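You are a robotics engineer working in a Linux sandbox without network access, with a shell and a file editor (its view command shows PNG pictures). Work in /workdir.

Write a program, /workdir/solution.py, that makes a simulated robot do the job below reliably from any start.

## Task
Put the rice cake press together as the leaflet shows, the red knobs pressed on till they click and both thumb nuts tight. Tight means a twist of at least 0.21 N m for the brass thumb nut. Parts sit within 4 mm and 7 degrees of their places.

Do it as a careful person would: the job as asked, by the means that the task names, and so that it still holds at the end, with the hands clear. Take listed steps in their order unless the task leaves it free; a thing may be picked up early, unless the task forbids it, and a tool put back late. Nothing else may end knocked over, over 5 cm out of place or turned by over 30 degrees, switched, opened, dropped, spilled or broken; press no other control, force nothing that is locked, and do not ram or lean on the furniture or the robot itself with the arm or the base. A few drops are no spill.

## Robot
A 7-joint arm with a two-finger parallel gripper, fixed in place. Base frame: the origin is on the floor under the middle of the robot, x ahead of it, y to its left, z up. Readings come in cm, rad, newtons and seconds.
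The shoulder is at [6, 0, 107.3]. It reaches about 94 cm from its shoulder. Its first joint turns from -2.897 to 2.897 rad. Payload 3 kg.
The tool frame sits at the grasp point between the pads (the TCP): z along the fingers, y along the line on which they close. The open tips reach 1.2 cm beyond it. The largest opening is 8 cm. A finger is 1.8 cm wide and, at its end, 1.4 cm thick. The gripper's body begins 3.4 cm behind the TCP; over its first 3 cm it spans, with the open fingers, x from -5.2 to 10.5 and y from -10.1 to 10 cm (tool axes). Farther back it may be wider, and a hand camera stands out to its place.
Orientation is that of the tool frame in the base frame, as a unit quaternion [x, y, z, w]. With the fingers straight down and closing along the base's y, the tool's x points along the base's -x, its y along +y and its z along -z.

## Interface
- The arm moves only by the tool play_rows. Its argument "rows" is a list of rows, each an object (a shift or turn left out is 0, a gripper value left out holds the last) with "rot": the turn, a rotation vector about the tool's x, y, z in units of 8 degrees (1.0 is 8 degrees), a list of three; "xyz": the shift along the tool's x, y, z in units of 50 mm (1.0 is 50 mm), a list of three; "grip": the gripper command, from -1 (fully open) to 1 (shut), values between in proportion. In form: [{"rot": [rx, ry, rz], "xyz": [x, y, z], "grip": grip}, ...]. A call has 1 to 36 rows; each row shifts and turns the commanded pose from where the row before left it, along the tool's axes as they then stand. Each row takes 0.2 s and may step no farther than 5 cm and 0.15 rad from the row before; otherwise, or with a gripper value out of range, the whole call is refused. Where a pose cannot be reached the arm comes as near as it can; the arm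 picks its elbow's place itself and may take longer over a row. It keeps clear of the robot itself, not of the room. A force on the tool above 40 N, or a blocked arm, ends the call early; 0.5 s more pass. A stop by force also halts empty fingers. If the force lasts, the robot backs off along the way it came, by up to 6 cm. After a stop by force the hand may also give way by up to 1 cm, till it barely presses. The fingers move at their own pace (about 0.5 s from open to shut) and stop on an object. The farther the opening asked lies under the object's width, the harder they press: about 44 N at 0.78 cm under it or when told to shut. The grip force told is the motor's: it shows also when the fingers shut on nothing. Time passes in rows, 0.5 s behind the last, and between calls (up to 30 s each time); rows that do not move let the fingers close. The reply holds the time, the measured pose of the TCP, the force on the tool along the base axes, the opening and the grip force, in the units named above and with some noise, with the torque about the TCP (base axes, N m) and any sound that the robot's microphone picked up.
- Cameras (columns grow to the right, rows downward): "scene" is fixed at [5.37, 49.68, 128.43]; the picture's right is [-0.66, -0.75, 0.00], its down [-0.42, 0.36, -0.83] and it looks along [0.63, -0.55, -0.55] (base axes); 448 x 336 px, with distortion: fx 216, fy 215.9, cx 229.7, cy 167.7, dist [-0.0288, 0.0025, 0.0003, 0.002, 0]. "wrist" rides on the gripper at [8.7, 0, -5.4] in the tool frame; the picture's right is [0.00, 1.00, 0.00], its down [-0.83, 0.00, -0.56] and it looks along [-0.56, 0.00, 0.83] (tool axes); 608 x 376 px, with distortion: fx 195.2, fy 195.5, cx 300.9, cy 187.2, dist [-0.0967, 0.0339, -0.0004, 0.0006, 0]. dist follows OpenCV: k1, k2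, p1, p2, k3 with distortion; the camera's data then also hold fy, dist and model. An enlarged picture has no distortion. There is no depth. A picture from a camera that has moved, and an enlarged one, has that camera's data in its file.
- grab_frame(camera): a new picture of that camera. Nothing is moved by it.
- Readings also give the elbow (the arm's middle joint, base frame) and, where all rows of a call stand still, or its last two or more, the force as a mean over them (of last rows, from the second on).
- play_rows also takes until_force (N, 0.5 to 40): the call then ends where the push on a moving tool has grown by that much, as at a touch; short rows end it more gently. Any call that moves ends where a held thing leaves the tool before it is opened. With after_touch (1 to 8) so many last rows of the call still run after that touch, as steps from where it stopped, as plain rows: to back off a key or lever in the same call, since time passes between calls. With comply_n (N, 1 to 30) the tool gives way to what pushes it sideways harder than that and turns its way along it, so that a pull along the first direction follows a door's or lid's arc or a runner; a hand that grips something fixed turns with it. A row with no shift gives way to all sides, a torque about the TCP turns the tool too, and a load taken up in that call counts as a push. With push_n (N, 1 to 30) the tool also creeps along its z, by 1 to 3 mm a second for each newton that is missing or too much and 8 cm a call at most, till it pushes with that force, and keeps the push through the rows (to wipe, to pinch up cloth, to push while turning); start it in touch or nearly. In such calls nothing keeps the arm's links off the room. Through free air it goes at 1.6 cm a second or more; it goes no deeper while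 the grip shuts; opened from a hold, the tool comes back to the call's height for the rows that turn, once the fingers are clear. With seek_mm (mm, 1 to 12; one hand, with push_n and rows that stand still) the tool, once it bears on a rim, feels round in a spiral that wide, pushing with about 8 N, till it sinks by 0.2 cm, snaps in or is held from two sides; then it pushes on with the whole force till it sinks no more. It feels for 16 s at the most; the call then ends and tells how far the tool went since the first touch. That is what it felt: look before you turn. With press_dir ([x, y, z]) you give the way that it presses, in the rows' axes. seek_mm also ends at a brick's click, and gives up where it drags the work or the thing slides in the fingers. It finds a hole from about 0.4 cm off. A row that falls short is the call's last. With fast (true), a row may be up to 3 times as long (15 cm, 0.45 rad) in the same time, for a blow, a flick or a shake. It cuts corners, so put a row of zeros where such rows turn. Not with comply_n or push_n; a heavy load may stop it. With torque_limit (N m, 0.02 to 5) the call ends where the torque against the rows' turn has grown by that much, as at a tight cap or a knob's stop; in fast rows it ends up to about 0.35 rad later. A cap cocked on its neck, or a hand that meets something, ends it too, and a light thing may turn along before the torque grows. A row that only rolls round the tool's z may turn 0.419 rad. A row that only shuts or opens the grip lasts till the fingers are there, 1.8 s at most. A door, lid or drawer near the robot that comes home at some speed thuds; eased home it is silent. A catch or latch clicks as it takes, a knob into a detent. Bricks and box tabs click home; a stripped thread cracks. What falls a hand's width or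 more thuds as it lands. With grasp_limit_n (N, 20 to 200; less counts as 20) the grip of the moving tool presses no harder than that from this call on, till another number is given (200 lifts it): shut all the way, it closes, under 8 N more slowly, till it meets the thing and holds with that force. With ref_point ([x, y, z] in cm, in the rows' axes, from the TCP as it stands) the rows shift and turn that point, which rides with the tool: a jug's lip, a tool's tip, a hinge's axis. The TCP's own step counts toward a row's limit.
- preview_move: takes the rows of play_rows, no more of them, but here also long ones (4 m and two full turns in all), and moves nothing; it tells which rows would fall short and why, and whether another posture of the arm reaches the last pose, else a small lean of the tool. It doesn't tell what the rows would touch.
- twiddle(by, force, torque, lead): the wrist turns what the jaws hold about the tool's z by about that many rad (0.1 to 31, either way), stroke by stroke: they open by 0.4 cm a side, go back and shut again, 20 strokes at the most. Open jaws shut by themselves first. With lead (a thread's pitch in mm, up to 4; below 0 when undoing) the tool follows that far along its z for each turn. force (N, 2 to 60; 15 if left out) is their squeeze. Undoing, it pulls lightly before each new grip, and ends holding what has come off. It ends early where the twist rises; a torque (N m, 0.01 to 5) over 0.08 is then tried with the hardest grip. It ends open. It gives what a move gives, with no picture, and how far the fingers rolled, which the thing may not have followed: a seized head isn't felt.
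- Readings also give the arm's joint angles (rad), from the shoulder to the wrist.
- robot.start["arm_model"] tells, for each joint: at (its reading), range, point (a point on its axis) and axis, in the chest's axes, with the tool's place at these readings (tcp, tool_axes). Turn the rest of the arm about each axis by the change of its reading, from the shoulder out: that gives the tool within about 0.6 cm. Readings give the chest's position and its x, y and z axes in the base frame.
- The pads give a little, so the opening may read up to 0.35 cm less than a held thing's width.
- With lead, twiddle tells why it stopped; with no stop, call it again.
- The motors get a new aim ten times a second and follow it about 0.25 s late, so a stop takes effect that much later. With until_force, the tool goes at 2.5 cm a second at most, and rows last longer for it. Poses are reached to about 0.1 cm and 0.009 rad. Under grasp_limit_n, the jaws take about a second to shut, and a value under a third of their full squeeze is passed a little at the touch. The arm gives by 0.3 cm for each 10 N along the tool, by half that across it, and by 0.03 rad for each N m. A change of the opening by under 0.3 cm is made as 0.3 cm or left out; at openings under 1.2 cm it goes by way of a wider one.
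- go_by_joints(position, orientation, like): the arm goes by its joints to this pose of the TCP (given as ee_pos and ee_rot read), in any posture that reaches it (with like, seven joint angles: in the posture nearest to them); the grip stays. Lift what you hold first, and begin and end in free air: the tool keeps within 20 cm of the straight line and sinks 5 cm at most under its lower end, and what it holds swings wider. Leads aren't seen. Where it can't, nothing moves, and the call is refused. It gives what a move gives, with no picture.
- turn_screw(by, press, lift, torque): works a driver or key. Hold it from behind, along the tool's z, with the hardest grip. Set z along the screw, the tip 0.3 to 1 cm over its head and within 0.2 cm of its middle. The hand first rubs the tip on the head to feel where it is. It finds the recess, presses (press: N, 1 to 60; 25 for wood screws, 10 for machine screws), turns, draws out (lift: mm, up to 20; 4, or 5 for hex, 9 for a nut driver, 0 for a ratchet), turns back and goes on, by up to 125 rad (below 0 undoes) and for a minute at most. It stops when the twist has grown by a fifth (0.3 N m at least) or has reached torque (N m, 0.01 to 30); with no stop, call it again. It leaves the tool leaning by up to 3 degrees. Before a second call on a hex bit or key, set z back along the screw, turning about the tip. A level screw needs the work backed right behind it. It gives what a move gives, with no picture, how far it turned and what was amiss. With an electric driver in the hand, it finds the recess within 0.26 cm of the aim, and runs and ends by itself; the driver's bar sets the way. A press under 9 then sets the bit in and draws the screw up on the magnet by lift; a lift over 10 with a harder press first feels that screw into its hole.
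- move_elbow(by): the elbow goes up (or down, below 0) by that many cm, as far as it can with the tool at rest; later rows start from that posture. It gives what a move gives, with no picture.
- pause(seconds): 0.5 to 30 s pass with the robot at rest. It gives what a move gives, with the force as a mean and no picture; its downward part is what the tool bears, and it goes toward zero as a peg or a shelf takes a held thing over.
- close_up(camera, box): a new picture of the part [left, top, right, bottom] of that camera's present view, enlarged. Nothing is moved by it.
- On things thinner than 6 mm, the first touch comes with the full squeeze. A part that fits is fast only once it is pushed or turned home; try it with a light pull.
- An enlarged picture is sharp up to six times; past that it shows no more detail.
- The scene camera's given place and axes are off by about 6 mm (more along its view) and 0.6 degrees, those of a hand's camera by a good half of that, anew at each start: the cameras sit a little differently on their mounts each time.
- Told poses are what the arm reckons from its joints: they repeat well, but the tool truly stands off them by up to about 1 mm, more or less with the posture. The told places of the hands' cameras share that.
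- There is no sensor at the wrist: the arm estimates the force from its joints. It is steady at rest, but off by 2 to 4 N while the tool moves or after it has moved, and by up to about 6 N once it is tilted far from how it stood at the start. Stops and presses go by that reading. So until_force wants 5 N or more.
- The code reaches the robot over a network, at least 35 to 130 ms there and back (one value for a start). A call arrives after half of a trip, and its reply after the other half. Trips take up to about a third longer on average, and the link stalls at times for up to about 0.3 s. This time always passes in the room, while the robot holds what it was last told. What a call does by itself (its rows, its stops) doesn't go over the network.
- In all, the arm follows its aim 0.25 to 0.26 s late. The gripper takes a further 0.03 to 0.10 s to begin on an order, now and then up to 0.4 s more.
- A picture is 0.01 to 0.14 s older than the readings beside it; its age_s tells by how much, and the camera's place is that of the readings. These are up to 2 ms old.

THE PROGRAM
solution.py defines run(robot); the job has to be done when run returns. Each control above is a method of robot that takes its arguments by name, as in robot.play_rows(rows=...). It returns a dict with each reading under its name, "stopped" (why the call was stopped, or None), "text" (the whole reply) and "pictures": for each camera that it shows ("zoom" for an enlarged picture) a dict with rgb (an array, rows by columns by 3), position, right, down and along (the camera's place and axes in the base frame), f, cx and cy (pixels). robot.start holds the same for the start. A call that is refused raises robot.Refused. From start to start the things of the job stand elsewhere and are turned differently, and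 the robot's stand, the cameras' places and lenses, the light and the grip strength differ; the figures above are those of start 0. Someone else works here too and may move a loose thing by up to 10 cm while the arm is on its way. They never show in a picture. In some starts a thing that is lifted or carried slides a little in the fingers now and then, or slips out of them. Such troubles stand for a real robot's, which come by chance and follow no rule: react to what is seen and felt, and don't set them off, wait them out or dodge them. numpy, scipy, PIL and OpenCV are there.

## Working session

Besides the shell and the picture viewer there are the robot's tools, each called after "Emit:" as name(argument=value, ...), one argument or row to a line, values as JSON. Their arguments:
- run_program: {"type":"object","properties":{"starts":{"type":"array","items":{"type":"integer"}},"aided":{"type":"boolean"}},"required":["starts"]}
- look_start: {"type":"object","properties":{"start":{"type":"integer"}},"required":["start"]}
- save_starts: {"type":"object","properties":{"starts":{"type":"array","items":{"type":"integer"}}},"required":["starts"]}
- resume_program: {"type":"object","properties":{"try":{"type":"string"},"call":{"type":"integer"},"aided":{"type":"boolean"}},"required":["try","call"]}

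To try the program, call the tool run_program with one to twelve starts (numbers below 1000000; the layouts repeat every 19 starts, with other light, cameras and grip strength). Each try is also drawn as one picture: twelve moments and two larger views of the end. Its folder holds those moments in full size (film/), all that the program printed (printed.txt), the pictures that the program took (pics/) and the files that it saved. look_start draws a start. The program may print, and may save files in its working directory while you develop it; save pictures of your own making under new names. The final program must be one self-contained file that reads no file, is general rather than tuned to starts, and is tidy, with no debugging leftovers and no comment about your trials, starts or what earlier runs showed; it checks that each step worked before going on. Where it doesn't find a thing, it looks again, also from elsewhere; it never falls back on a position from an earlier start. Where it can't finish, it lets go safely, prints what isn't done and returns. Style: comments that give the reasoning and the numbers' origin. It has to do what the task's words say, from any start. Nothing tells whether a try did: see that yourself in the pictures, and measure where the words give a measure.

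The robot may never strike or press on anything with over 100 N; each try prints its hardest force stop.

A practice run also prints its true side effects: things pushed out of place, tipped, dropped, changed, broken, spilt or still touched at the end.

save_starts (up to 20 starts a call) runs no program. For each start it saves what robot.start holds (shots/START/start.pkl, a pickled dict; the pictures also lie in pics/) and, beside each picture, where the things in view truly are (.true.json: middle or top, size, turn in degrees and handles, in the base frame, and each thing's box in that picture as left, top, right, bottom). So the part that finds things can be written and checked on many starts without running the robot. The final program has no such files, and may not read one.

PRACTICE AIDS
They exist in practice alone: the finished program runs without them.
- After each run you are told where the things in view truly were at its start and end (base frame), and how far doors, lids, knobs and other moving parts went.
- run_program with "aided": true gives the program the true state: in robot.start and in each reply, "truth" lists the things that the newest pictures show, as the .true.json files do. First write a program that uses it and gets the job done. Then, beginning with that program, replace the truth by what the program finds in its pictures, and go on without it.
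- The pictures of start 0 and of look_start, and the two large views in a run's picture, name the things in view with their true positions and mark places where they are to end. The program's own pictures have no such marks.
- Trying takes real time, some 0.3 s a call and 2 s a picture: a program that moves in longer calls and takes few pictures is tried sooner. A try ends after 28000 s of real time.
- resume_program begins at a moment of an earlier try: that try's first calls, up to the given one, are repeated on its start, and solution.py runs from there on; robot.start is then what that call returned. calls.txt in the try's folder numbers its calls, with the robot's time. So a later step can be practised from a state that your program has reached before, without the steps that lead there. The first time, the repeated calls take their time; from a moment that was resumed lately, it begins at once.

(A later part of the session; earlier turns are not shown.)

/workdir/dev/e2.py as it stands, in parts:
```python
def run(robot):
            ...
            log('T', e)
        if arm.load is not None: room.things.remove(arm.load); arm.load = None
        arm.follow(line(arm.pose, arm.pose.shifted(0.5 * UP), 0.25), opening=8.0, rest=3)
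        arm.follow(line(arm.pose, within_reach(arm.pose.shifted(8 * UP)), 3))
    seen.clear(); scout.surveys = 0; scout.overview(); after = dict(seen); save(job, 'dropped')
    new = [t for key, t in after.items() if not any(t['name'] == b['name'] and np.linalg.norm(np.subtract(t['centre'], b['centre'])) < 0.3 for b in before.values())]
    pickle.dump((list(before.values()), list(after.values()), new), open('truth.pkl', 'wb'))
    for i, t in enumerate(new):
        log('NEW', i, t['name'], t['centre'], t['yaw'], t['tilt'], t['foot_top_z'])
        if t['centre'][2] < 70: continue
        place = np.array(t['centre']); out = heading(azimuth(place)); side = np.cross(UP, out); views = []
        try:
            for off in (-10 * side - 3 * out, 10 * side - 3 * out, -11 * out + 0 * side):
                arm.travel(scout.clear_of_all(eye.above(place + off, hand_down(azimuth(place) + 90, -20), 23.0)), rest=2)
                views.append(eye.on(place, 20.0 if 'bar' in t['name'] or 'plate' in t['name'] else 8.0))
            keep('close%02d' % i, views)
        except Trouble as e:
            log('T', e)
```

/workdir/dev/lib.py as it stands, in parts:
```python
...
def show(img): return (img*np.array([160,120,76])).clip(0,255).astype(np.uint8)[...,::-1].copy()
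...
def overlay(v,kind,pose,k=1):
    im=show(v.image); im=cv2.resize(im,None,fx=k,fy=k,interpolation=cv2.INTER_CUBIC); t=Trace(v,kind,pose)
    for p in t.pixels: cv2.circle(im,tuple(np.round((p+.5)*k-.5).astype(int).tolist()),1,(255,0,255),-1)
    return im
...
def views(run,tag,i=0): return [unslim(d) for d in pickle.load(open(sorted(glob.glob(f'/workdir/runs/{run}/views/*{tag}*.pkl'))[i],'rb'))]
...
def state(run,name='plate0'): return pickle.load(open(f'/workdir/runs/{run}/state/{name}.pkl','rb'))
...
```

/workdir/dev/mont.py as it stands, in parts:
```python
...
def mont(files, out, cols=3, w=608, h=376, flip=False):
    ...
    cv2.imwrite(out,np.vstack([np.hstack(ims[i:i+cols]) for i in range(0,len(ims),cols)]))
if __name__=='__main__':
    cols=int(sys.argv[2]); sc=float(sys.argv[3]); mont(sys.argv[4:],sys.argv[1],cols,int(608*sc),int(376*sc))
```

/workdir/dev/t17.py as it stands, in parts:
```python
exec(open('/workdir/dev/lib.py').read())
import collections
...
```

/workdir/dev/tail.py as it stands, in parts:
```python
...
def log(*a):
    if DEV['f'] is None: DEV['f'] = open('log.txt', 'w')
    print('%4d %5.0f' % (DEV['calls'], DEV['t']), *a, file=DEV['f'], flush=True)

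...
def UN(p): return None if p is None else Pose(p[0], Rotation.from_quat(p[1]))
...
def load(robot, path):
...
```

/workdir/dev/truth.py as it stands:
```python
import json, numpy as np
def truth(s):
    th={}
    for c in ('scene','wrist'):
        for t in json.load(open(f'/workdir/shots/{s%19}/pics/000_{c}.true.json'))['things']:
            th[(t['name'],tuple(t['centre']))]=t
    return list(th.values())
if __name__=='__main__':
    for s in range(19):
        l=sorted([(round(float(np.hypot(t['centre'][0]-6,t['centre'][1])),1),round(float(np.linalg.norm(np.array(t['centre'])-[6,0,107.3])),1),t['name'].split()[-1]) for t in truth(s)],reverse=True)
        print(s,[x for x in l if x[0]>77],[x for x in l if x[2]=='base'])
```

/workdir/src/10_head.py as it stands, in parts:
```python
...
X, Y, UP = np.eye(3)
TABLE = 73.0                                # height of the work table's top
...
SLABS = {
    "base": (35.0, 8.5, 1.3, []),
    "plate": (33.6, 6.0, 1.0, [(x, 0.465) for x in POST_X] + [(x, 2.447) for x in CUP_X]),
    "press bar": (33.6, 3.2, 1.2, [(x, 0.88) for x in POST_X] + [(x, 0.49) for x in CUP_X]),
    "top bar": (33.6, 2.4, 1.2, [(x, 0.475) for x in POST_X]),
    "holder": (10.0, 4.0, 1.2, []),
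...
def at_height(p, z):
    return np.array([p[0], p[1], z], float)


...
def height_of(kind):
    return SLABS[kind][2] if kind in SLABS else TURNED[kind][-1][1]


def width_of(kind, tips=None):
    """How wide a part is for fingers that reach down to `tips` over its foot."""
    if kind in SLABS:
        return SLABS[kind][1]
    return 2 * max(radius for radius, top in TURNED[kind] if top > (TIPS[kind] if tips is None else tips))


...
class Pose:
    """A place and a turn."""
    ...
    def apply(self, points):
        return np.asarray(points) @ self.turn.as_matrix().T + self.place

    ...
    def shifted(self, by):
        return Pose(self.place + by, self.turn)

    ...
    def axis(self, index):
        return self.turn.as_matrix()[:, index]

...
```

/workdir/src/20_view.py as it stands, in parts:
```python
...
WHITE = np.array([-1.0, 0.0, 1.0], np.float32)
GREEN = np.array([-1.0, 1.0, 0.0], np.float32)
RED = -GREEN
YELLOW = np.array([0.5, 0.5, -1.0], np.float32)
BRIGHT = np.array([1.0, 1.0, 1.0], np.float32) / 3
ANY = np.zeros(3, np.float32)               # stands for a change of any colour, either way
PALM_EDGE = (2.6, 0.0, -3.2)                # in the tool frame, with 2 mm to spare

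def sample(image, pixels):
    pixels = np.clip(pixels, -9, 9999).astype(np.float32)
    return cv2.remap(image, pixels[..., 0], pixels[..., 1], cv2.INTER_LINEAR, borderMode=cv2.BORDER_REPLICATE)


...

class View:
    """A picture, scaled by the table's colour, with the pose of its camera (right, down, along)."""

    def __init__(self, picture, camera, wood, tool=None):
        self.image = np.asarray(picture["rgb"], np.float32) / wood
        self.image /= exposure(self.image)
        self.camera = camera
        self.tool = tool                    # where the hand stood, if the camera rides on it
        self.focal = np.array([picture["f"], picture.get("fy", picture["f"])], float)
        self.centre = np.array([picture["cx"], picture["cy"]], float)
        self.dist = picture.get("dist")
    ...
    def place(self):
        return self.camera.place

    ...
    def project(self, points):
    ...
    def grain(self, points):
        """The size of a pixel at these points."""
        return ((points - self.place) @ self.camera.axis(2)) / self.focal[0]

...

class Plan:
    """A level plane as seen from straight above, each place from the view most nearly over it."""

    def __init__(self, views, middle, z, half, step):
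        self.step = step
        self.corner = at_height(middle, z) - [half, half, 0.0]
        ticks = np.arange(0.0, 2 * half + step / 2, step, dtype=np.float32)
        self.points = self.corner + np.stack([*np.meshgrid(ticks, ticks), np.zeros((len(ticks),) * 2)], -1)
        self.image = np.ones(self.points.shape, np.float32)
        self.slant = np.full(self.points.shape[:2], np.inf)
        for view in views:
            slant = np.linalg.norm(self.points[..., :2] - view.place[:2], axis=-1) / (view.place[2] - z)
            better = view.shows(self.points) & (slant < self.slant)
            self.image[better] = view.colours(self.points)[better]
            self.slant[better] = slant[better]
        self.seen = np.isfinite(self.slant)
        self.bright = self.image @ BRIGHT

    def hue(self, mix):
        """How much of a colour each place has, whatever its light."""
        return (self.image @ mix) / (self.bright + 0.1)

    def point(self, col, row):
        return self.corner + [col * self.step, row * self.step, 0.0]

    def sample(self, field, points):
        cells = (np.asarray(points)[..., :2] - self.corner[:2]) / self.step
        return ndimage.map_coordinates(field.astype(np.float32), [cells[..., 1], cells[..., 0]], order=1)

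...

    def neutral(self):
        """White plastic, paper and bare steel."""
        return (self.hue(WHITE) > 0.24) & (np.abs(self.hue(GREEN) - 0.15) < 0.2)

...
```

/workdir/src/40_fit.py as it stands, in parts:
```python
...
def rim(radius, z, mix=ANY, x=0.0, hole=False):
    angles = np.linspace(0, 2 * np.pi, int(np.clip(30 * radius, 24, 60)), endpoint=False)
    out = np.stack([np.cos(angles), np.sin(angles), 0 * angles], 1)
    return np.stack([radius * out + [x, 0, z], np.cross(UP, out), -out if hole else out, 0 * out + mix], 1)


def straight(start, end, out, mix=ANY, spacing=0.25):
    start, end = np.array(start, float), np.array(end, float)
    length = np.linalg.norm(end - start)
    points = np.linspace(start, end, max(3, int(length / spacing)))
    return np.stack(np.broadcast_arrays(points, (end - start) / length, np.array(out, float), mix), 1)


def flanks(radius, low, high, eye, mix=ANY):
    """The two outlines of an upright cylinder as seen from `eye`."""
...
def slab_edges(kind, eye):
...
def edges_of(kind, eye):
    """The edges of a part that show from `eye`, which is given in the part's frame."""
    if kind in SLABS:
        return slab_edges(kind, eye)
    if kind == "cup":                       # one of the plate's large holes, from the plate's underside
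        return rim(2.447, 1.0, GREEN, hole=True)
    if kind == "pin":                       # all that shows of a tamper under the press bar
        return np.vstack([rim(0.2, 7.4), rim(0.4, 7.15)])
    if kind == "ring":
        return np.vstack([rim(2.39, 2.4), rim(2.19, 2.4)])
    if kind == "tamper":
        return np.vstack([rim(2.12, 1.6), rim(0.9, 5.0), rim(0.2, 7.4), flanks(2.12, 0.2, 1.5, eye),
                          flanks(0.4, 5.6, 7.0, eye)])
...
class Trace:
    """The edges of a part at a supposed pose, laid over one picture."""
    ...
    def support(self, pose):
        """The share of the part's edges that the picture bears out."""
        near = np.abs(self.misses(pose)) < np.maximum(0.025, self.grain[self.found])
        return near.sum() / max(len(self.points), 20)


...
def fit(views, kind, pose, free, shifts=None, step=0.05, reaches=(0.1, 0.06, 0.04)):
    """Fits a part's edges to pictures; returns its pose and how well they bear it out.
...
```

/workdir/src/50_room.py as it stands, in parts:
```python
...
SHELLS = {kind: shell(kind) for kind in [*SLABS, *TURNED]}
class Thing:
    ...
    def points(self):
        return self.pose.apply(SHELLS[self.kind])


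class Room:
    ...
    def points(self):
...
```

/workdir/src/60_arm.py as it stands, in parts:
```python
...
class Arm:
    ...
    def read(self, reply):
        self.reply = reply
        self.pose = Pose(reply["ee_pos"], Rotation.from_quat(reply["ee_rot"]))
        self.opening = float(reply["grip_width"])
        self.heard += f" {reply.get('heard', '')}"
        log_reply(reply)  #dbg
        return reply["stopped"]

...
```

```bash
cd /workdir; cat dev/mont.py; cat > dev/d1.py <<'E'
exec(open('/workdir/dev/lib.py').read())
NAME={'wooden top bar':'top bar','white tamper':'tamper','steel mould ring':'ring','guide tube':'tube','red knob':'knob','green mould plate':'plate','yellow press bar':'press bar','brass thumb nut':'nut'}
def cases(kind=None):
    out=[]
    for f in sorted(glob.glob('/workdir/runs/034_start*/truth.pkl')):
        run=f.split('/')[-2]; b,a,n=pickle.load(open(f,'rb'))
        for i,t in enumerate(n):
            if (kind is None or NAME[t['name']]==kind) and glob.glob(f'/workdir/runs/{run}/views/*close{i:02d}.pkl'): out.append((run,i,t))
    return out
if __name__=='__main__':
    kind=sys.argv[1]; ims=[]
    for run,i,t in cases(kind):
        if t['tilt']==0 and len(sys.argv)>2: continue
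        v=views(run,'close%02d'%i)[int(sys.argv[2]) if len(sys.argv)>2 else 0]; im=show(v.image); h,w=im.shape[:2]
        im=cv2.resize(im,(400,int(400*h/w))); cv2.putText(im,'%s %d t%d'%(run[9:],i,t['tilt']),(4,16),0,.5,(0,255,255),1); ims.append(im)
    n=4; ims+= [ims[0]*0]*(-len(ims)%n)
    cv2.imwrite('/workdir/v/d1.png',np.vstack([np.hstack(ims[k:k+n]) for k in range(0,len(ims),n)])); print(v.image.shape)
E
python3 dev/d1.py tube 0
```

```text
import sys, numpy as np, cv2
def mont(files, out, cols=3, w=608, h=376, flip=False):
    ims=[]
    for f in files:
        a=cv2.imread(f) if isinstance(f,str) else f
        if flip: a=a[::-1,::-1]
        s=min(w/a.shape[1],h/a.shape[0]); a=cv2.resize(a,None,fx=s,fy=s,interpolation=cv2.INTER_AREA if s<1 else cv2.INTER_CUBIC)
        c=np.zeros((h,w,3),np.uint8); c[:a.shape[0],:a.shape[1]]=a[:h,:w]
        if isinstance(f,str): cv2.putText(c,f.split('/')[-1][:-4][:30],(3,14),0,.45,(0,255,255),1)
        ims.append(c)
    while len(ims)%cols: ims.append(ims[0]*0)
    cv2.imwrite(out,np.vstack([np.hstack(ims[i:i+cols]) for i in range(0,len(ims),cols)]))
if __name__=='__main__':
    cols=int(sys.argv[2]); sc=float(sys.argv[3]); mont(sys.argv[4:],sys.argv[1],cols,int(608*sc),int(376*sc))
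(378, 608, 3)
```

View /workdir/v/d1.png

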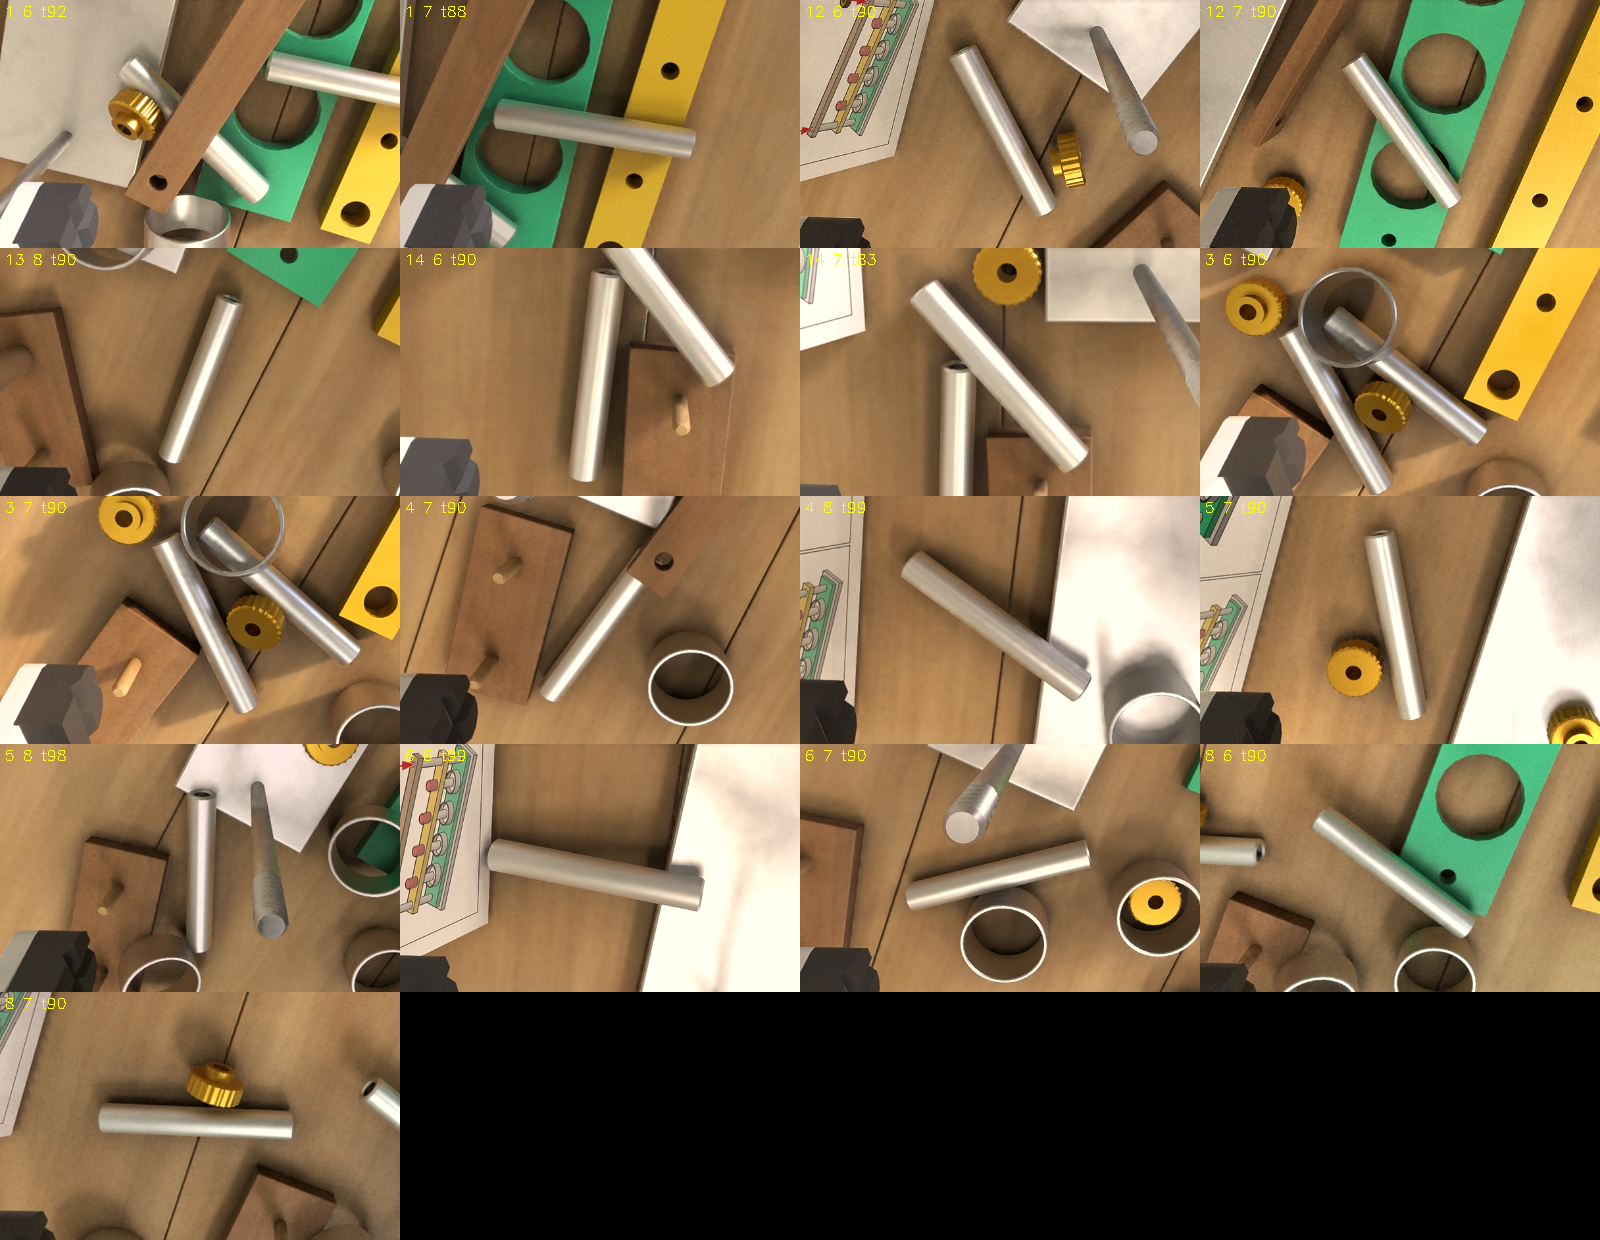

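```bash
cd /workdir; python3 - <<'E'
exec(open('/workdir/dev/d1.py').read().split("if __name__")[0])
ims=[]
for kind in ('tamper','ring','knob'):
    for run,i,t in cases(kind):
        if t['tilt']==0 and t['foot_top_z'][0]<73.2: continue
        v=views(run,'close%02d'%i)[1]; im=show(v.image); c=v.project(np.array(t['centre'])).astype(int); r=int(6/v.grain(np.array(t['centre'])))
        im=cv2.copyMakeBorder(im,400,400,400,400,0)[c[1]+400-r:c[1]+400+r,c[0]+400-r:c[0]+400+r]
        im=cv2.resize(im,(225,225)); cv2.putText(im,'%s %d t%d'%(run[9:],i,t['tilt']),(4,16),0,.5,(0,255,255),1); ims.append(im)
n=7; ims+= [ims[0]*0]*(-len(ims)%n)
cv2.imwrite('/workdir/v/d1.png',np.vstack([np.hstack(ims[k:k+n]) for k in range(0,len(ims),n)]))
E
```

```text
(no output)
```

View /workdir/v/d1.png

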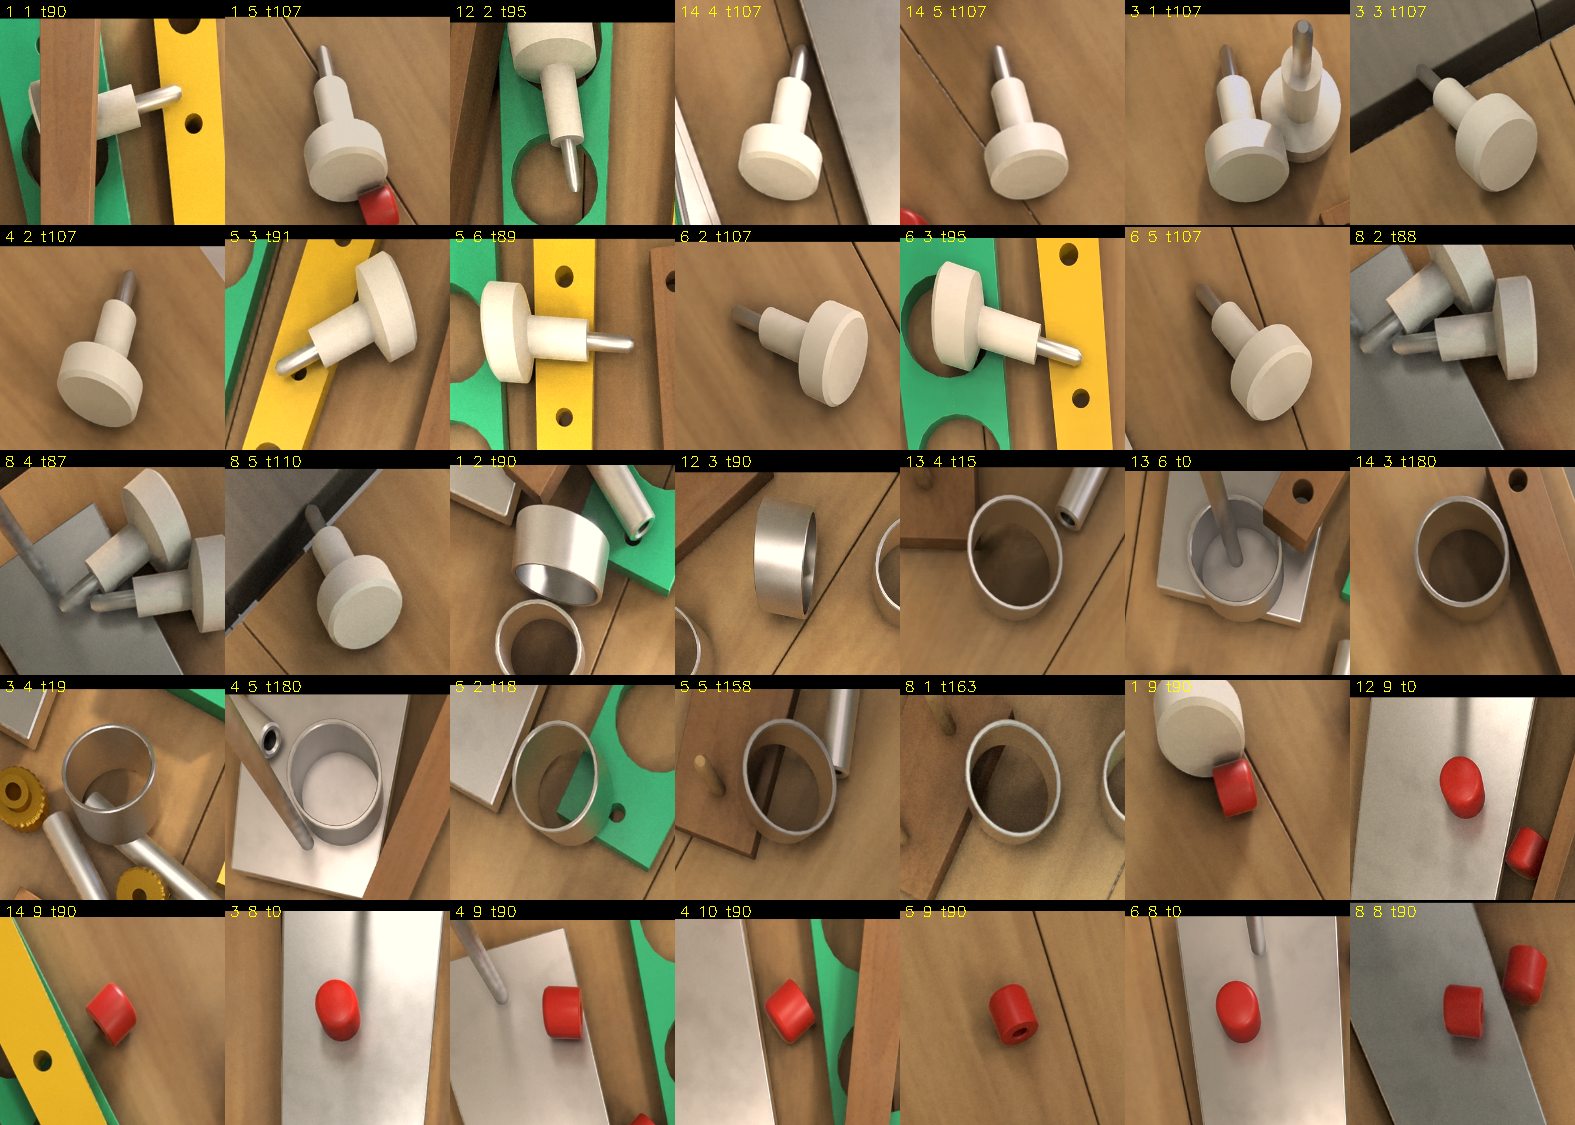

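```bash
cd /workdir; cp -r src src_bak5; cat > src/47_fallen.py <<'E'


# ---------------------------------------------------------------- parts that have fallen

# Round parts in section: (radius, height) of the corners, anticlockwise round the material.
SECTIONS = {
    "ring": [(2.19, 0.0), (2.39, 0.0), (2.39, 2.4), (2.19, 2.4)],
    "tamper": [(0.0, 0.0), (1.92, 0.0), (2.12, 0.2), (2.12, 1.6), (0.9, 1.6), (0.9, 5.0), (0.4, 5.0), (0.4, 7.15),
               (0.2, 7.4), (0.0, 7.4)],
    "tube": [(0.46, 0.0), (0.8, 0.0), (0.8, 10.5), (0.46, 10.5)],
    "knob": [(0.4, 0.0), (1.09, 0.0), (1.09, 1.55), (0.99, 1.8), (0.74, 1.9), (0.0, 1.9), (0.0, 1.2), (0.4, 1.2)],
    "nut": [(0.4, 0.0), (0.8, 0.0), (0.8, 0.6), (1.43, 0.6), (1.43, 1.6), (0.4, 1.6)],
}
REVERSIBLE = ("ring", "tube", *SLABS)       # these are the same either way up


def turned_outline(kind, eye):
    """The edges of a round part that show from any side: outlines, and sharp corners that face the eye."""
    section = np.array(SECTIONS[kind])
    runs = np.roll(section, -1, axis=0) - section
    normals = runs[:, ::-1] * [1, -1] / np.linalg.norm(runs, axis=1, keepdims=True)
    edges = []
    for (radius, z), before, after, run in zip(section, np.roll(normals, 1, axis=0), normals, runs):
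        if radius > 0 and before[0] * after[1] > before[1] * after[0]:
            circle = rim(radius, z)
            sight = eye - circle[:, 0]
            sight = np.stack([(sight * circle[:, 2]).sum(1), sight[:, 2]], 1)
            first, second = sight @ before > 0, sight @ after > 0
            edges.append(circle[(first != second) | (first & (before @ after < 0.5))])
        if after[0] > 0.99:
            edges.append(flanks(radius, z + 0.1, z + run[1] - 0.1, eye))
    edges = np.vstack(edges)
    # Each line of sight is followed for 6 cm through a map of the section, with cells of 0.2 mm.
    solid = cv2.erode(cv2.fillPoly(np.zeros((600, 150), np.uint8), [(50 * section + [0, 25]).astype(np.int32)], 1), np.ones((5, 5)))
    sight = eye - edges[:, 0]
    rays = edges[:, :1] + np.arange(0.1, 6.0, 0.1)[:, None] * (sight / np.linalg.norm(sight, axis=1, keepdims=True))[:, None]
    cells = np.stack([np.hypot(rays[..., 0], rays[..., 1]), rays[..., 2] + 0.5], -1) * 50
    return edges[~sample(solid, cells).any(1)]


def box_outline(kind, eye):
    """The edges of a flat part that show from any side."""
    *size, holes = SLABS[kind]
    half, middle, axes = np.array(size) / 2, size[2] / 2 * UP, np.eye(3)
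    edges = []
    for (along, i, j), a, b in itertools.product(((0, 1, 2), (1, 2, 0), (2, 0, 1)), (-1, 1), (-1, 1)):
        if a * (eye - middle)[i] > half[i] or b * (eye - middle)[j] > half[j]:
            centre, run = middle + half * (a * axes[i] + b * axes[j]), half * axes[along]
            edges.append(straight(centre - run, centre + run, a * axes[i] + b * axes[j], spacing=0.6 if along == 0 else 0.25))
    return np.vstack(edges + [rim(radius, size[2] * (eye[2] > 0), x=x) for x, radius in holes])


def edge_field(view, blur):
    """Where a picture has edges, and their way as a vector at twice their angle, so that both senses add up."""
    dx, dy = (cv2.Sobel(cv2.GaussianBlur(view.image, (0, 0), 0.8), cv2.CV_32F, *order, scale=1 / 8) for order in ((1, 0), (0, 1)))
    xx, yy, xy = (dx * dx).sum(2), (dy * dy).sum(2), (dx * dy).sum(2)
    return cv2.GaussianBlur(np.stack([xx - yy, 2 * xy], -1) / (xx + yy + CC ** 2)[..., None], (0, 0), blur)
CC = 0.06


def middle_of(kind, pose):
    return pose.apply(height_of(kind) / 2 * UP)


def ways_to_lie(kind, yaw):
    """Turns of a part so close together that its far end moves by about 8 mm from one to the next."""
    if kind in SLABS:
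        return Rotation.from_euler("ZYX", list(itertools.product(yaw + np.arange(-6, 7, 2), np.arange(-24, 25, 4), (-20, 0, 20, 90))), degrees=True)
    step = np.degrees(0.8 / np.hypot(height_of(kind) / 2, SECTIONS[kind][1][0]))
    leans = np.linspace(0, 180, 2 * int(90 / min(step, 20)) + 1)
    return Rotation.from_euler("ZY", [(around, lean) for lean in leans if lean < 91 or kind not in REVERSIBLE
                                      for around in np.linspace(0, 360, 1 + int(360 * np.sin(np.radians(lean)) / min(step, 20)), endpoint=False)],
                               degrees=True)


def find_fallen(views, kind, place, yaw, others):
    """The pose of a part that lies anyhow near a place, and not where one of `others` is, and its support."""
    fields = [edge_field(view, 0.22 / view.grain(place)) for view in views]
    ticks = np.arange(-3.0, 3.1, 0.4)
    shifts = np.array(list(itertools.product(ticks, ticks, ticks[::2] * 0.65)), np.float32)
    tries = []
    for turn in ways_to_lie(kind, yaw):
        pose = Pose(turn=turn)
        # From lying on the table to lying on the rings in the press, 3.7 cm higher.
        pose = pose.shifted(at_height(place - middle_of(kind, pose), TABLE + 1.95 - pose.apply(SHELLS[kind])[:, 2].min()))
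        score = np.zeros(len(shifts))
        for view, field in zip(views, fields):
            trace = Trace(view, "fallen " + kind, pose)
            some = slice(None, None, len(trace.points) // 50 + 1)
            points, pixels, (x, y) = pose.apply(trace.points[some]), trace.pixels[some], trace.across[some].T
            if len(points) > 10:
                slopes = (view.project(points[:, None] + np.eye(3)) - view.project(points[:, None] - np.eye(3))).astype(np.float32) / 2
                found = sample(field, pixels[:, None].astype(np.float32) + shifts @ slopes)
                score += ((x * x - y * y) @ found[..., 0] + 2 * x * y @ found[..., 1]) / len(points)
        for other in others:
            score[np.linalg.norm(middle_of(kind, pose) + shifts - other, axis=1) < width_of(kind) * 0.8] = 0
        tries.append((score.max(), pose.shifted(shifts[score.argmax()])))
    tries.sort(key=lambda found: -found[0])
    fits = [fit(views, "fallen " + kind, pose, range(6 if kind in SLABS else 5), reaches=(0.45, 0.3, 0.15, 0.08, 0.05)) for _, pose in tries[:10]]
    log("fallen", kind, [(round(t[0], 2), round(f[1], 2)) for t, f in zip(tries, fits)])  #dbg
    return max(fits, key=lambda found: found[1])
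E
python3 - <<'E'
p='/workdir/src/40_fit.py'; s=open(p).read()
s=s.replace('''    if kind in SLABS:
        return slab_edges(kind, eye)
    if kind == "cup":''','''    if kind.startswith("fallen "):
        kind = kind[len("fallen "):]
        return box_outline(kind, eye) if kind in SLABS else turned_outline(kind, eye)
    if kind in SLABS:
        return slab_edges(kind, eye)
    if kind == "cup":''')
open(p,'w').write(s)
E
cat > dev/d2.py <<'E'
exec(open('/workdir/dev/d1.py').read().split("if __name__")[0])
rng=np.random.default_rng(0); log=lambda *a: None
ims=[]
for kind in sys.argv[1].split(','):
  kind=kind.replace('_',' ')
  for run,i,t in cases(kind):
    vs=views(run,'close%02d'%i); c=np.array(t['centre']); t0=time.time()
    b,a,n=pickle.load(open(f'/workdir/runs/{run}/truth.pkl','rb'))
    others=[np.array(o['centre']) for o in a if o['name']==t['name'] and o['centre']!=t['centre']]
    pose,s=find_fallen(vs,kind,c+rng.uniform(-1.5,1.5,3)*[1,1,0],t['yaw']+rng.uniform(-3,3),others)
    lean=np.degrees(np.arccos(np.clip(pose.axis(2)[2],-1,1)))
    err=middle_of(kind,pose)-c
    bad=np.linalg.norm(err)>.35 or min(abs(lean-t['tilt']),abs(180-lean-t['tilt']) if kind in REVERSIBLE else 99)>5
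    print(kind,run[9:],i,'tilt',t['tilt'],round(lean),'err',err.round(2),'s %.2f'%s,'%.0fs'%(time.time()-t0),'BAD'*int(bad),flush=True)
    if bad or s<.5:
        for v in vs: im=overlay(v,'fallen '+kind,pose); cv2.putText(im,'%s %d'%(run[9:],i),(4,26),0,1,(0,255,255),2); ims.append(im)
if ims: mont(ims[:24],'/workdir/v/d2_%s.png'%sys.argv[1][:4],6,300,186)
E
export OMP_NUM_THREADS=1; (timeout 550 python3 dev/d2.py tamper > /tmp/a.txt 2>&1 &  timeout 550 python3 dev/d2.py ring,knob > /tmp/b.txt 2>&1; wait); cat /tmp/a.txt /tmp/b.txt
```

```text
tamper 1 1 tilt 90 90 err [ 0.06  0.01 -0.05] s 0.53 9s 
tamper 1 3 tilt 0 0 err [ 0.11  0.02 -0.06] s 0.88 10s 
tamper 1 5 tilt 107 106 err [ 0.14  0.07 -0.08] s 0.83 9s 
tamper 12 1 tilt 0 0 err [0.09 0.04 0.06] s 0.84 8s 
tamper 12 2 tilt 95 95 err [0.   0.   0.04] s 0.86 8s 
tamper 12 5 tilt 0 0 err [ 0.04 -0.01  0.08] s 0.86 6s 
tamper 13 2 tilt 0 0 err [-0.03 -0.03  0.07] s 0.93 7s 
tamper 13 3 tilt 0 0 err [-0.03  0.02  0.02] s 0.91 7s 
tamper 13 5 tilt 0 0 err [-0.03 -0.02  0.02] s 0.88 7s 
tamper 14 2 tilt 0 0 err [-0.04 -0.02 -0.02] s 0.91 8s 
tamper 14 4 tilt 107 107 err [-0.02  0.01 -0.08] s 0.77 6s 
tamper 14 5 tilt 107 107 err [-0.03  0.01 -0.05] s 0.89 8s 
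tamper 3 1 tilt 107 106 err [ 0.02  0.01 -0.03] s 0.87 6s 
tamper 3 3 tilt 107 107 err [-0.03 -0.    0.05] s 0.95 9s 
tamper 3 5 tilt 0 0 err [-0.03 -0.04  0.04] s 0.86 7s 
tamper 4 2 tilt 107 107 err [-0.04 -0.02 -0.06] s 0.87 9s 
tamper 4 4 tilt 0 0 err [ 0.03 -0.03  0.03] s 0.83 6s 
tamper 4 6 tilt 0 0 err [-0.02 -0.04  0.03] s 0.82 6s 
tamper 5 3 tilt 91 90 err [-0.02 -0.04 -0.03] s 0.90 8s 
tamper 5 6 tilt 89 89 err [0.03 0.05 0.01] s 0.86 9s 
tamper 6 2 tilt 107 107 err [-0.05 -0.05  0.03] s 0.92 9s 
tamper 6 3 tilt 95 95 err [-0.02 -0.05  0.03] s 0.81 8s 
tamper 6 5 tilt 107 107 err [-0.08 -0.05  0.01] s 0.94 6s 
tamper 8 2 tilt 88 88 err [ 0.01 -0.05 -0.05] s 0.86 8s 
tamper 8 4 tilt 87 88 err [-0.07 -0.04 -0.02] s 0.81 6s 
tamper 8 5 tilt 110 110 err [ 0.02 -0.01 -0.06] s 0.95 6s 
ring 1 2 tilt 90 90 err [0.07 0.06 0.03] s 0.70 3s 
ring 1 4 tilt 0 0 err [ 0.03  0.02 -0.1 ] s 0.80 3s 
ring 12 3 tilt 90 89 err [0.04 0.02 0.04] s 0.67 3s 
ring 12 4 tilt 0 1 err [ 0.05  0.08 -0.04] s 0.68 3s 
ring 13 4 tilt 15 15 err [-0.03 -0.05  0.02] s 0.72 3s 
ring 13 6 tilt 0 1 err [-0.01  0.01 -0.03] s 0.60 3s 
ring 14 1 tilt 0 0 err [-0.06  0.   -0.14] s 0.76 3s 
ring 14 3 tilt 180 1 err [-0.03  0.06 -0.11] s 0.75 3s 
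ring 3 2 tilt 0 0 err [ 0.04 -0.08 -0.04] s 0.55 3s 
ring 3 4 tilt 19 19 err [-0.04 -0.03 -0.04] s 0.74 3s 
ring 4 3 tilt 0 0 err [ 0.   -0.01 -0.06] s 0.67 3s 
ring 4 5 tilt 180 1 err [ 0.03  0.01 -0.04] s 0.77 3s 
ring 5 2 tilt 18 18 err [-0.03  0.02 -0.07] s 0.76 3s 
ring 5 5 tilt 158 22 err [ 0.06 -0.03  0.01] s 0.78 4s 
ring 6 1 tilt 0 1 err [-0.04  0.   -0.01] s 0.70 4s 
ring 6 4 tilt 0 0 err [-0.02 -0.02 -0.03] s 0.74 4s 
ring 8 1 tilt 163 17 err [ 0.04  0.05 -0.07] s 0.77 2s 
ring 8 3 tilt 0 0 err [ 0.05 -0.05 -0.08] s 0.76 3s 
knob 1 9 tilt 90 90 err [ 0.09  0.04 -0.07] s 0.90 3s 
knob 12 8 tilt 0 0 err [0.08 0.04 0.14] s 0.74 2s 
knob 12 9 tilt 0 1 err [0.02 0.02 0.1 ] s 0.99 2s 
knob 13 10 tilt 0 0 err [-0.08 -0.05  0.12] s 0.79 2s 
knob 14 8 tilt 0 0 err [ 0.    0.03 -0.01] s 0.86 2s 
knob 14 9 tilt 90 90 err [ 0.02  0.05 -0.13] s 0.87 2s 
knob 3 8 tilt 0 1 err [-0.02 -0.06  0.11] s 1.00 2s 
knob 3 9 tilt 0 1 err [-0.01 -0.1   0.08] s 0.99 2s 
knob 4 9 tilt 90 89 err [-0.01 -0.01 -0.05] s 0.70 2s 
knob 4 10 tilt 90 90 err [-0.03  0.02 -0.09] s 0.80 2s 
knob 5 9 tilt 90 89 err [ 0.08 -0.01 -0.02] s 0.66 2s 
knob 6 8 tilt 0 0 err [-0.05 -0.02  0.13] s 0.84 2s 
knob 6 9 tilt 0 0 err [ 0.   -0.01  0.08] s 0.90 2s 
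knob 8 8 tilt 90 89 err [ 0.02 -0.06 -0.05] s 0.76 2s 
```

```bash
cd /workdir; cat > dev/d3.py <<'E'
exec(open('/workdir/dev/d1.py').read().split("if __name__")[0])
log=lambda *a: None
ims=[]
def crop(v,kind,pose):
    c=v.project(middle_of(kind,pose)); r=int(2.4/v.grain(pose.place)); k=3
    a=cv2.resize(show(v.image),None,fx=k,fy=k,interpolation=cv2.INTER_CUBIC); b=overlay(v,'fallen '+kind,pose,k); c=(c*k).astype(int)+600; r*=k
    return [cv2.resize(cv2.copyMakeBorder(im,600,600,600,600,0)[c[1]-r:c[1]+r,c[0]-r:c[0]+r],(200,200)) for im in (b,)]
for run,i,t in cases('knob'):
    if t['tilt']!=90: continue
    vs=views(run,'close%02d'%i); pose,s=find_fallen(vs,'knob',np.array(t['centre']),0,[])
    flip=pose*Pose([0,0,1.9],Rotation.from_euler('x',180,degrees=True)); p2,s2=fit(vs,'fallen knob',flip,range(5),reaches=(.15,.08,.05))
    print(run,i,round(s,2),'flipped',round(s2,2))
    for v in vs: ims+=crop(v,'knob',pose)
def back(v,px,z):
    d=v.camera.turn.apply(np.append((np.array(px)*608/400-v.centre)/v.focal,1)); return v.place+d*(z-v.place[2])/d[2]
for run,i,px in (('034_start1',6,(135,112)),('034_start12',6,(268,162)),('034_start3',6,(53,60)),('034_start3',6,(182,162)),('034_start8',7,(215,92)),('034_start5',7,(155,172)),('034_start6',7,(355,160))):
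    vs=views(run,'close%02d'%i); c=back(vs[0],px,74.3); pose,s=find_fallen(vs,'nut',c,0,[])
    print(run,i,'nut',round(s,2),round(np.degrees(np.arccos(pose.axis(2)[2]))),middle_of('nut',pose))
    for v in vs: ims+=crop(v,'nut',pose)
mont(ims,'/workdir/v/d3.png',6,200,200)
E
export OMP_NUM_THREADS=1; (timeout 570 python3 dev/d2.py tube,top_bar,press_bar,plate > /tmp/a.txt 2>&1 &  timeout 550 python3 dev/d3.py > /tmp/b.txt 2>&1; wait); cat /tmp/a.txt /tmp/b.txt
```

```text
tube 1 6 tilt 92 53 err [-0.62 -0.78  1.84] s 0.38 8s BAD
tube 1 7 tilt 88 92 err [ 0.14  0.1  -0.07] s 0.92 7s 
tube 12 6 tilt 90 90 err [0.08 0.03 0.05] s 0.90 6s 
tube 12 7 tilt 90 85 err [0.09 0.04 0.12] s 0.74 6s BAD
tube 13 8 tilt 90 90 err [ 0.01 -0.09  0.13] s 0.91 5s 
tube 14 6 tilt 90 90 err [-0.04 -0.04 -0.05] s 0.91 6s 
tube 14 7 tilt 83 83 err [ 0.03  0.01 -0.01] s 0.93 7s 
tube 3 6 tilt 90 72 err [2.21 3.06 1.09] s 0.35 5s BAD
tube 3 7 tilt 90 90 err [ 0.05 -0.1   0.08] s 0.81 6s 
tube 4 7 tilt 90 89 err [ 0.02 -0.05 -0.02] s 0.68 5s 
tube 4 8 tilt 99 81 err [-0.11 -0.06 -0.03] s 0.87 5s 
tube 5 7 tilt 90 90 err [ 0.04 -0.02  0.  ] s 0.87 5s 
tube 5 8 tilt 98 81 err [ 0.03  0.04 -0.13] s 0.82 5s 
tube 6 6 tilt 99 81 err [0.06 0.06 0.04] s 0.93 5s 
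tube 6 7 tilt 90 90 err [-0.02 -0.01  0.09] s 0.83 5s 
tube 8 6 tilt 90 87 err [ 0.01 -0.08  0.16] s 0.67 5s 
tube 8 7 tilt 90 90 err [ 0.08  0.06 -0.04] s 0.85 6s 
top bar 1 0 tilt 4 5 err [ 0.13  0.12 -0.19] s 0.83 6s 
top bar 12 0 tilt 98 82 err [ 0.11 -0.   -0.04] s 0.89 6s 
top bar 13 1 tilt 5 6 err [ 0.01 -0.02 -0.01] s 0.91 6s 
top bar 4 1 tilt 1 1 err [ 1.06 -1.61 -0.09] s 0.70 6s BAD
top bar 5 1 tilt 0 1 err [ 0.07 -0.02 -0.01] s 0.88 5s 
top bar 6 0 tilt 180 2 err [-0.03 -0.07 -0.02] s 0.93 5s 
press bar 14 0 tilt 0 0 err [-0.03  0.07  0.  ] s 0.91 7s 
press bar 3 0 tilt 0 0 err [-0.02 -0.03  0.02] s 0.89 7s 
press bar 5 0 tilt 0 1 err [ 0.04 -0.01 -0.  ] s 0.83 8s 
plate 13 0 tilt 0 0 err [-0.02 -0.    0.03] s 0.89 8s 
plate 4 0 tilt 0 0 err [ 0.04 -0.03 -0.04] s 0.78 7s 
plate 8 0 tilt 0 0 err [ 0.    0.02 -0.03] s 0.93 6s 
034_start1 9 0.9 flipped 0.54
034_start14 9 0.86 flipped 0.6
034_start4 9 0.71 flipped 0.59
034_start4 10 0.74 flipped 0.7
034_start5 9 0.58 flipped 0.39
034_start8 8 0.76 flipped 0.53
034_start1 6 nut 0.65 141 [33.875 51.294 75.788]
034_start12 6 nut 0.47 66 [69.02  32.351 74.153]
034_start3 6 nut 0.62 178 [67.02  28.23  73.755]
034_start3 6 nut 0.56 23 [58.579 29.811 74.043]
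034_start8 7 nut 0.44 45 [40.291 64.919 73.966]
034_start5 7 nut 0.66 5 [ 68.71  -32.795  73.704]
034_start6 7 nut 0.6 3 [29.668 56.405 73.759]
```

View /workdir/v/d3.png

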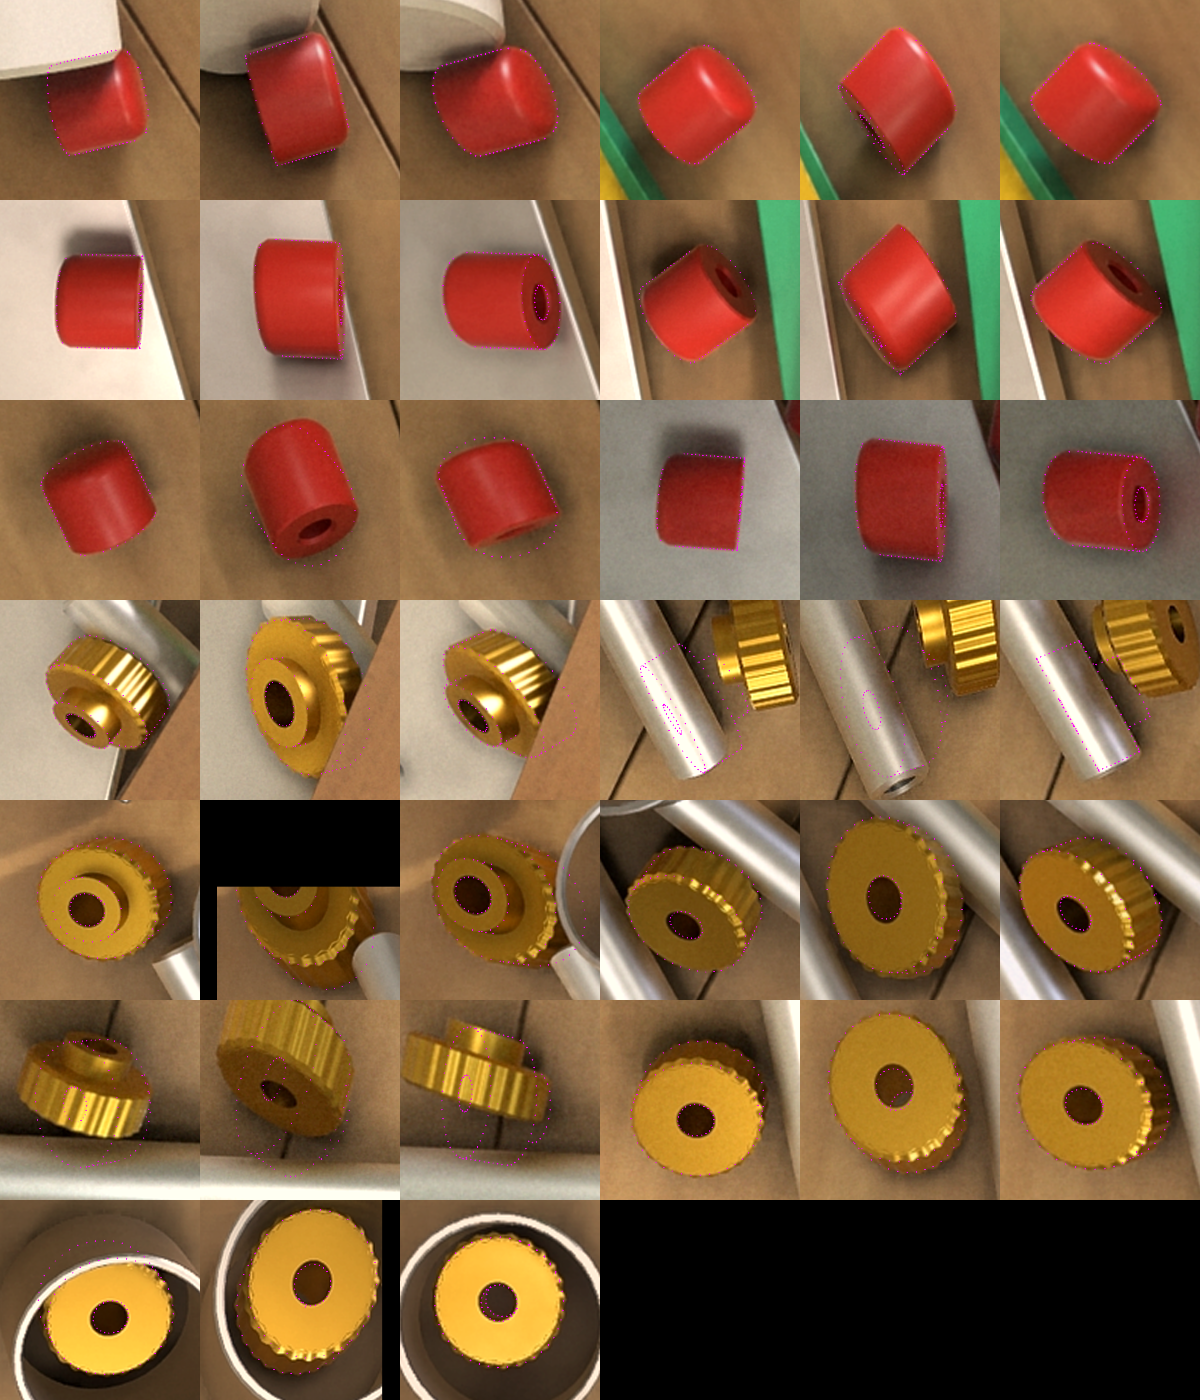

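```bash
cd /workdir; python3 - <<'E'
p='/workdir/src/20_view.py'; s=open(p).read()
s=s.replace('''class View:
    """A picture, scaled by the table's colour, with the pose of its camera (right, down, along)."""
''','''class Picture:
    """An `image` that is scaled by the table's colour."""

    @property
    def bright(self):
        return self.image @ BRIGHT

    def hue(self, mix):
        """How much of a colour each place has, whatever its light."""
        return (self.image @ mix) / (self.bright + 0.1)

    def neutral(self):
        """White plastic, paper and bare steel."""
        return (self.hue(WHITE) > 0.24) & (np.abs(self.hue(GREEN) - 0.15) < 0.2)

    def brassy(self):
        """Yellow paint and brass, which glints greenish pale."""
        green = self.hue(GREEN)
        return (self.hue(YELLOW) + 1.5 * green > 0.25) & (green < 0.35) & (self.hue(WHITE) < 0.15)

    def coloured(self, colour):
        """Where the picture has one of the parts' `COLOURS`."""
        if colour == "brown":               # a little redder than the table
            return np.abs(cv2.GaussianBlur(self.hue(RED), (0, 0), 1.5) - 0.2) < 0.13
        if colour in ("red", "green"):
            return self.hue(RED) > 0.6 if colour == "red" else self.hue(GREEN) > 0.45
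        return self.brassy() if colour == "yellow" else self.neutral()


class View(Picture):
    """A picture with the pose of its camera (right, down, along)."""
''')
s=s.replace('class Plan:','class Plan(Picture):')
s=s.replace('''        self.bright = self.image @ BRIGHT

    def hue(self, mix):
        """How much of a colour each place has, whatever its light."""
        return (self.image @ mix) / (self.bright + 0.1)

    def point(''','''
    def point(''')
i=s.index('''
    def neutral(self):
        """White plastic''', s.index('class Plan'))
s=s[:i]
s=s.replace('''PALM_EDGE =''','''COLOURS = {"base": "pale", "plate": "green", "ring": "pale", "tamper": "pale", "tube": "pale", "press bar": "yellow",
           "knob": "red", "top bar": "brown", "nut": "yellow", "holder": "brown"}
PALM_EDGE =''')
open(p,'w').write(s)
E
tail -5 src/20_view.py; python3 - <<'E'
exec(open('/workdir/dev/d1.py').read().split("if __name__")[0])
print([t['name'] for t in pickle.load(open('/workdir/runs/034_start1/truth.pkl','rb'))[0]])
ims=[]
for s in (1,12,13,4):
    run='034_start%d'%s; vs=views(run,'overview',-1); st=state(run,'dropped'); b=UN(st['bench'])
    plan=Plan(vs,b.place,TABLE+1.5,50,0.15)
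    ims.append(show(plan.image)[::-1])
    m=np.stack([plan.coloured('pale'),plan.coloured('yellow'),plan.coloured('brown')],-1).astype(np.uint8)*255
    m[plan.coloured('red')]=(255,0,255); ims.append(m[::-1].copy())
mont(ims,'/workdir/v/a.png',4,450,450)
E
```

```text
            yield (self.point(col, row), yaw if a > b else yaw + 90, (max(a, b) + 1) * self.step,
                   (min(a, b) + 1) * self.step, cv2.contourArea(outline) * self.step ** 2)

    def wood(self):
        return self.seen & (np.abs(self.hue(WHITE)) < 0.22) & (np.abs(self.hue(GREEN)) < 0.22)
['press base', 'green mould plate', 'yellow press bar', 'wooden top bar', 'steel mould ring', 'white tamper', 'steel mould ring', 'white tamper', 'steel mould ring', 'white tamper', 'steel mould ring', 'white tamper', 'guide tube', 'guide tube', 'red knob', 'red knob']
```

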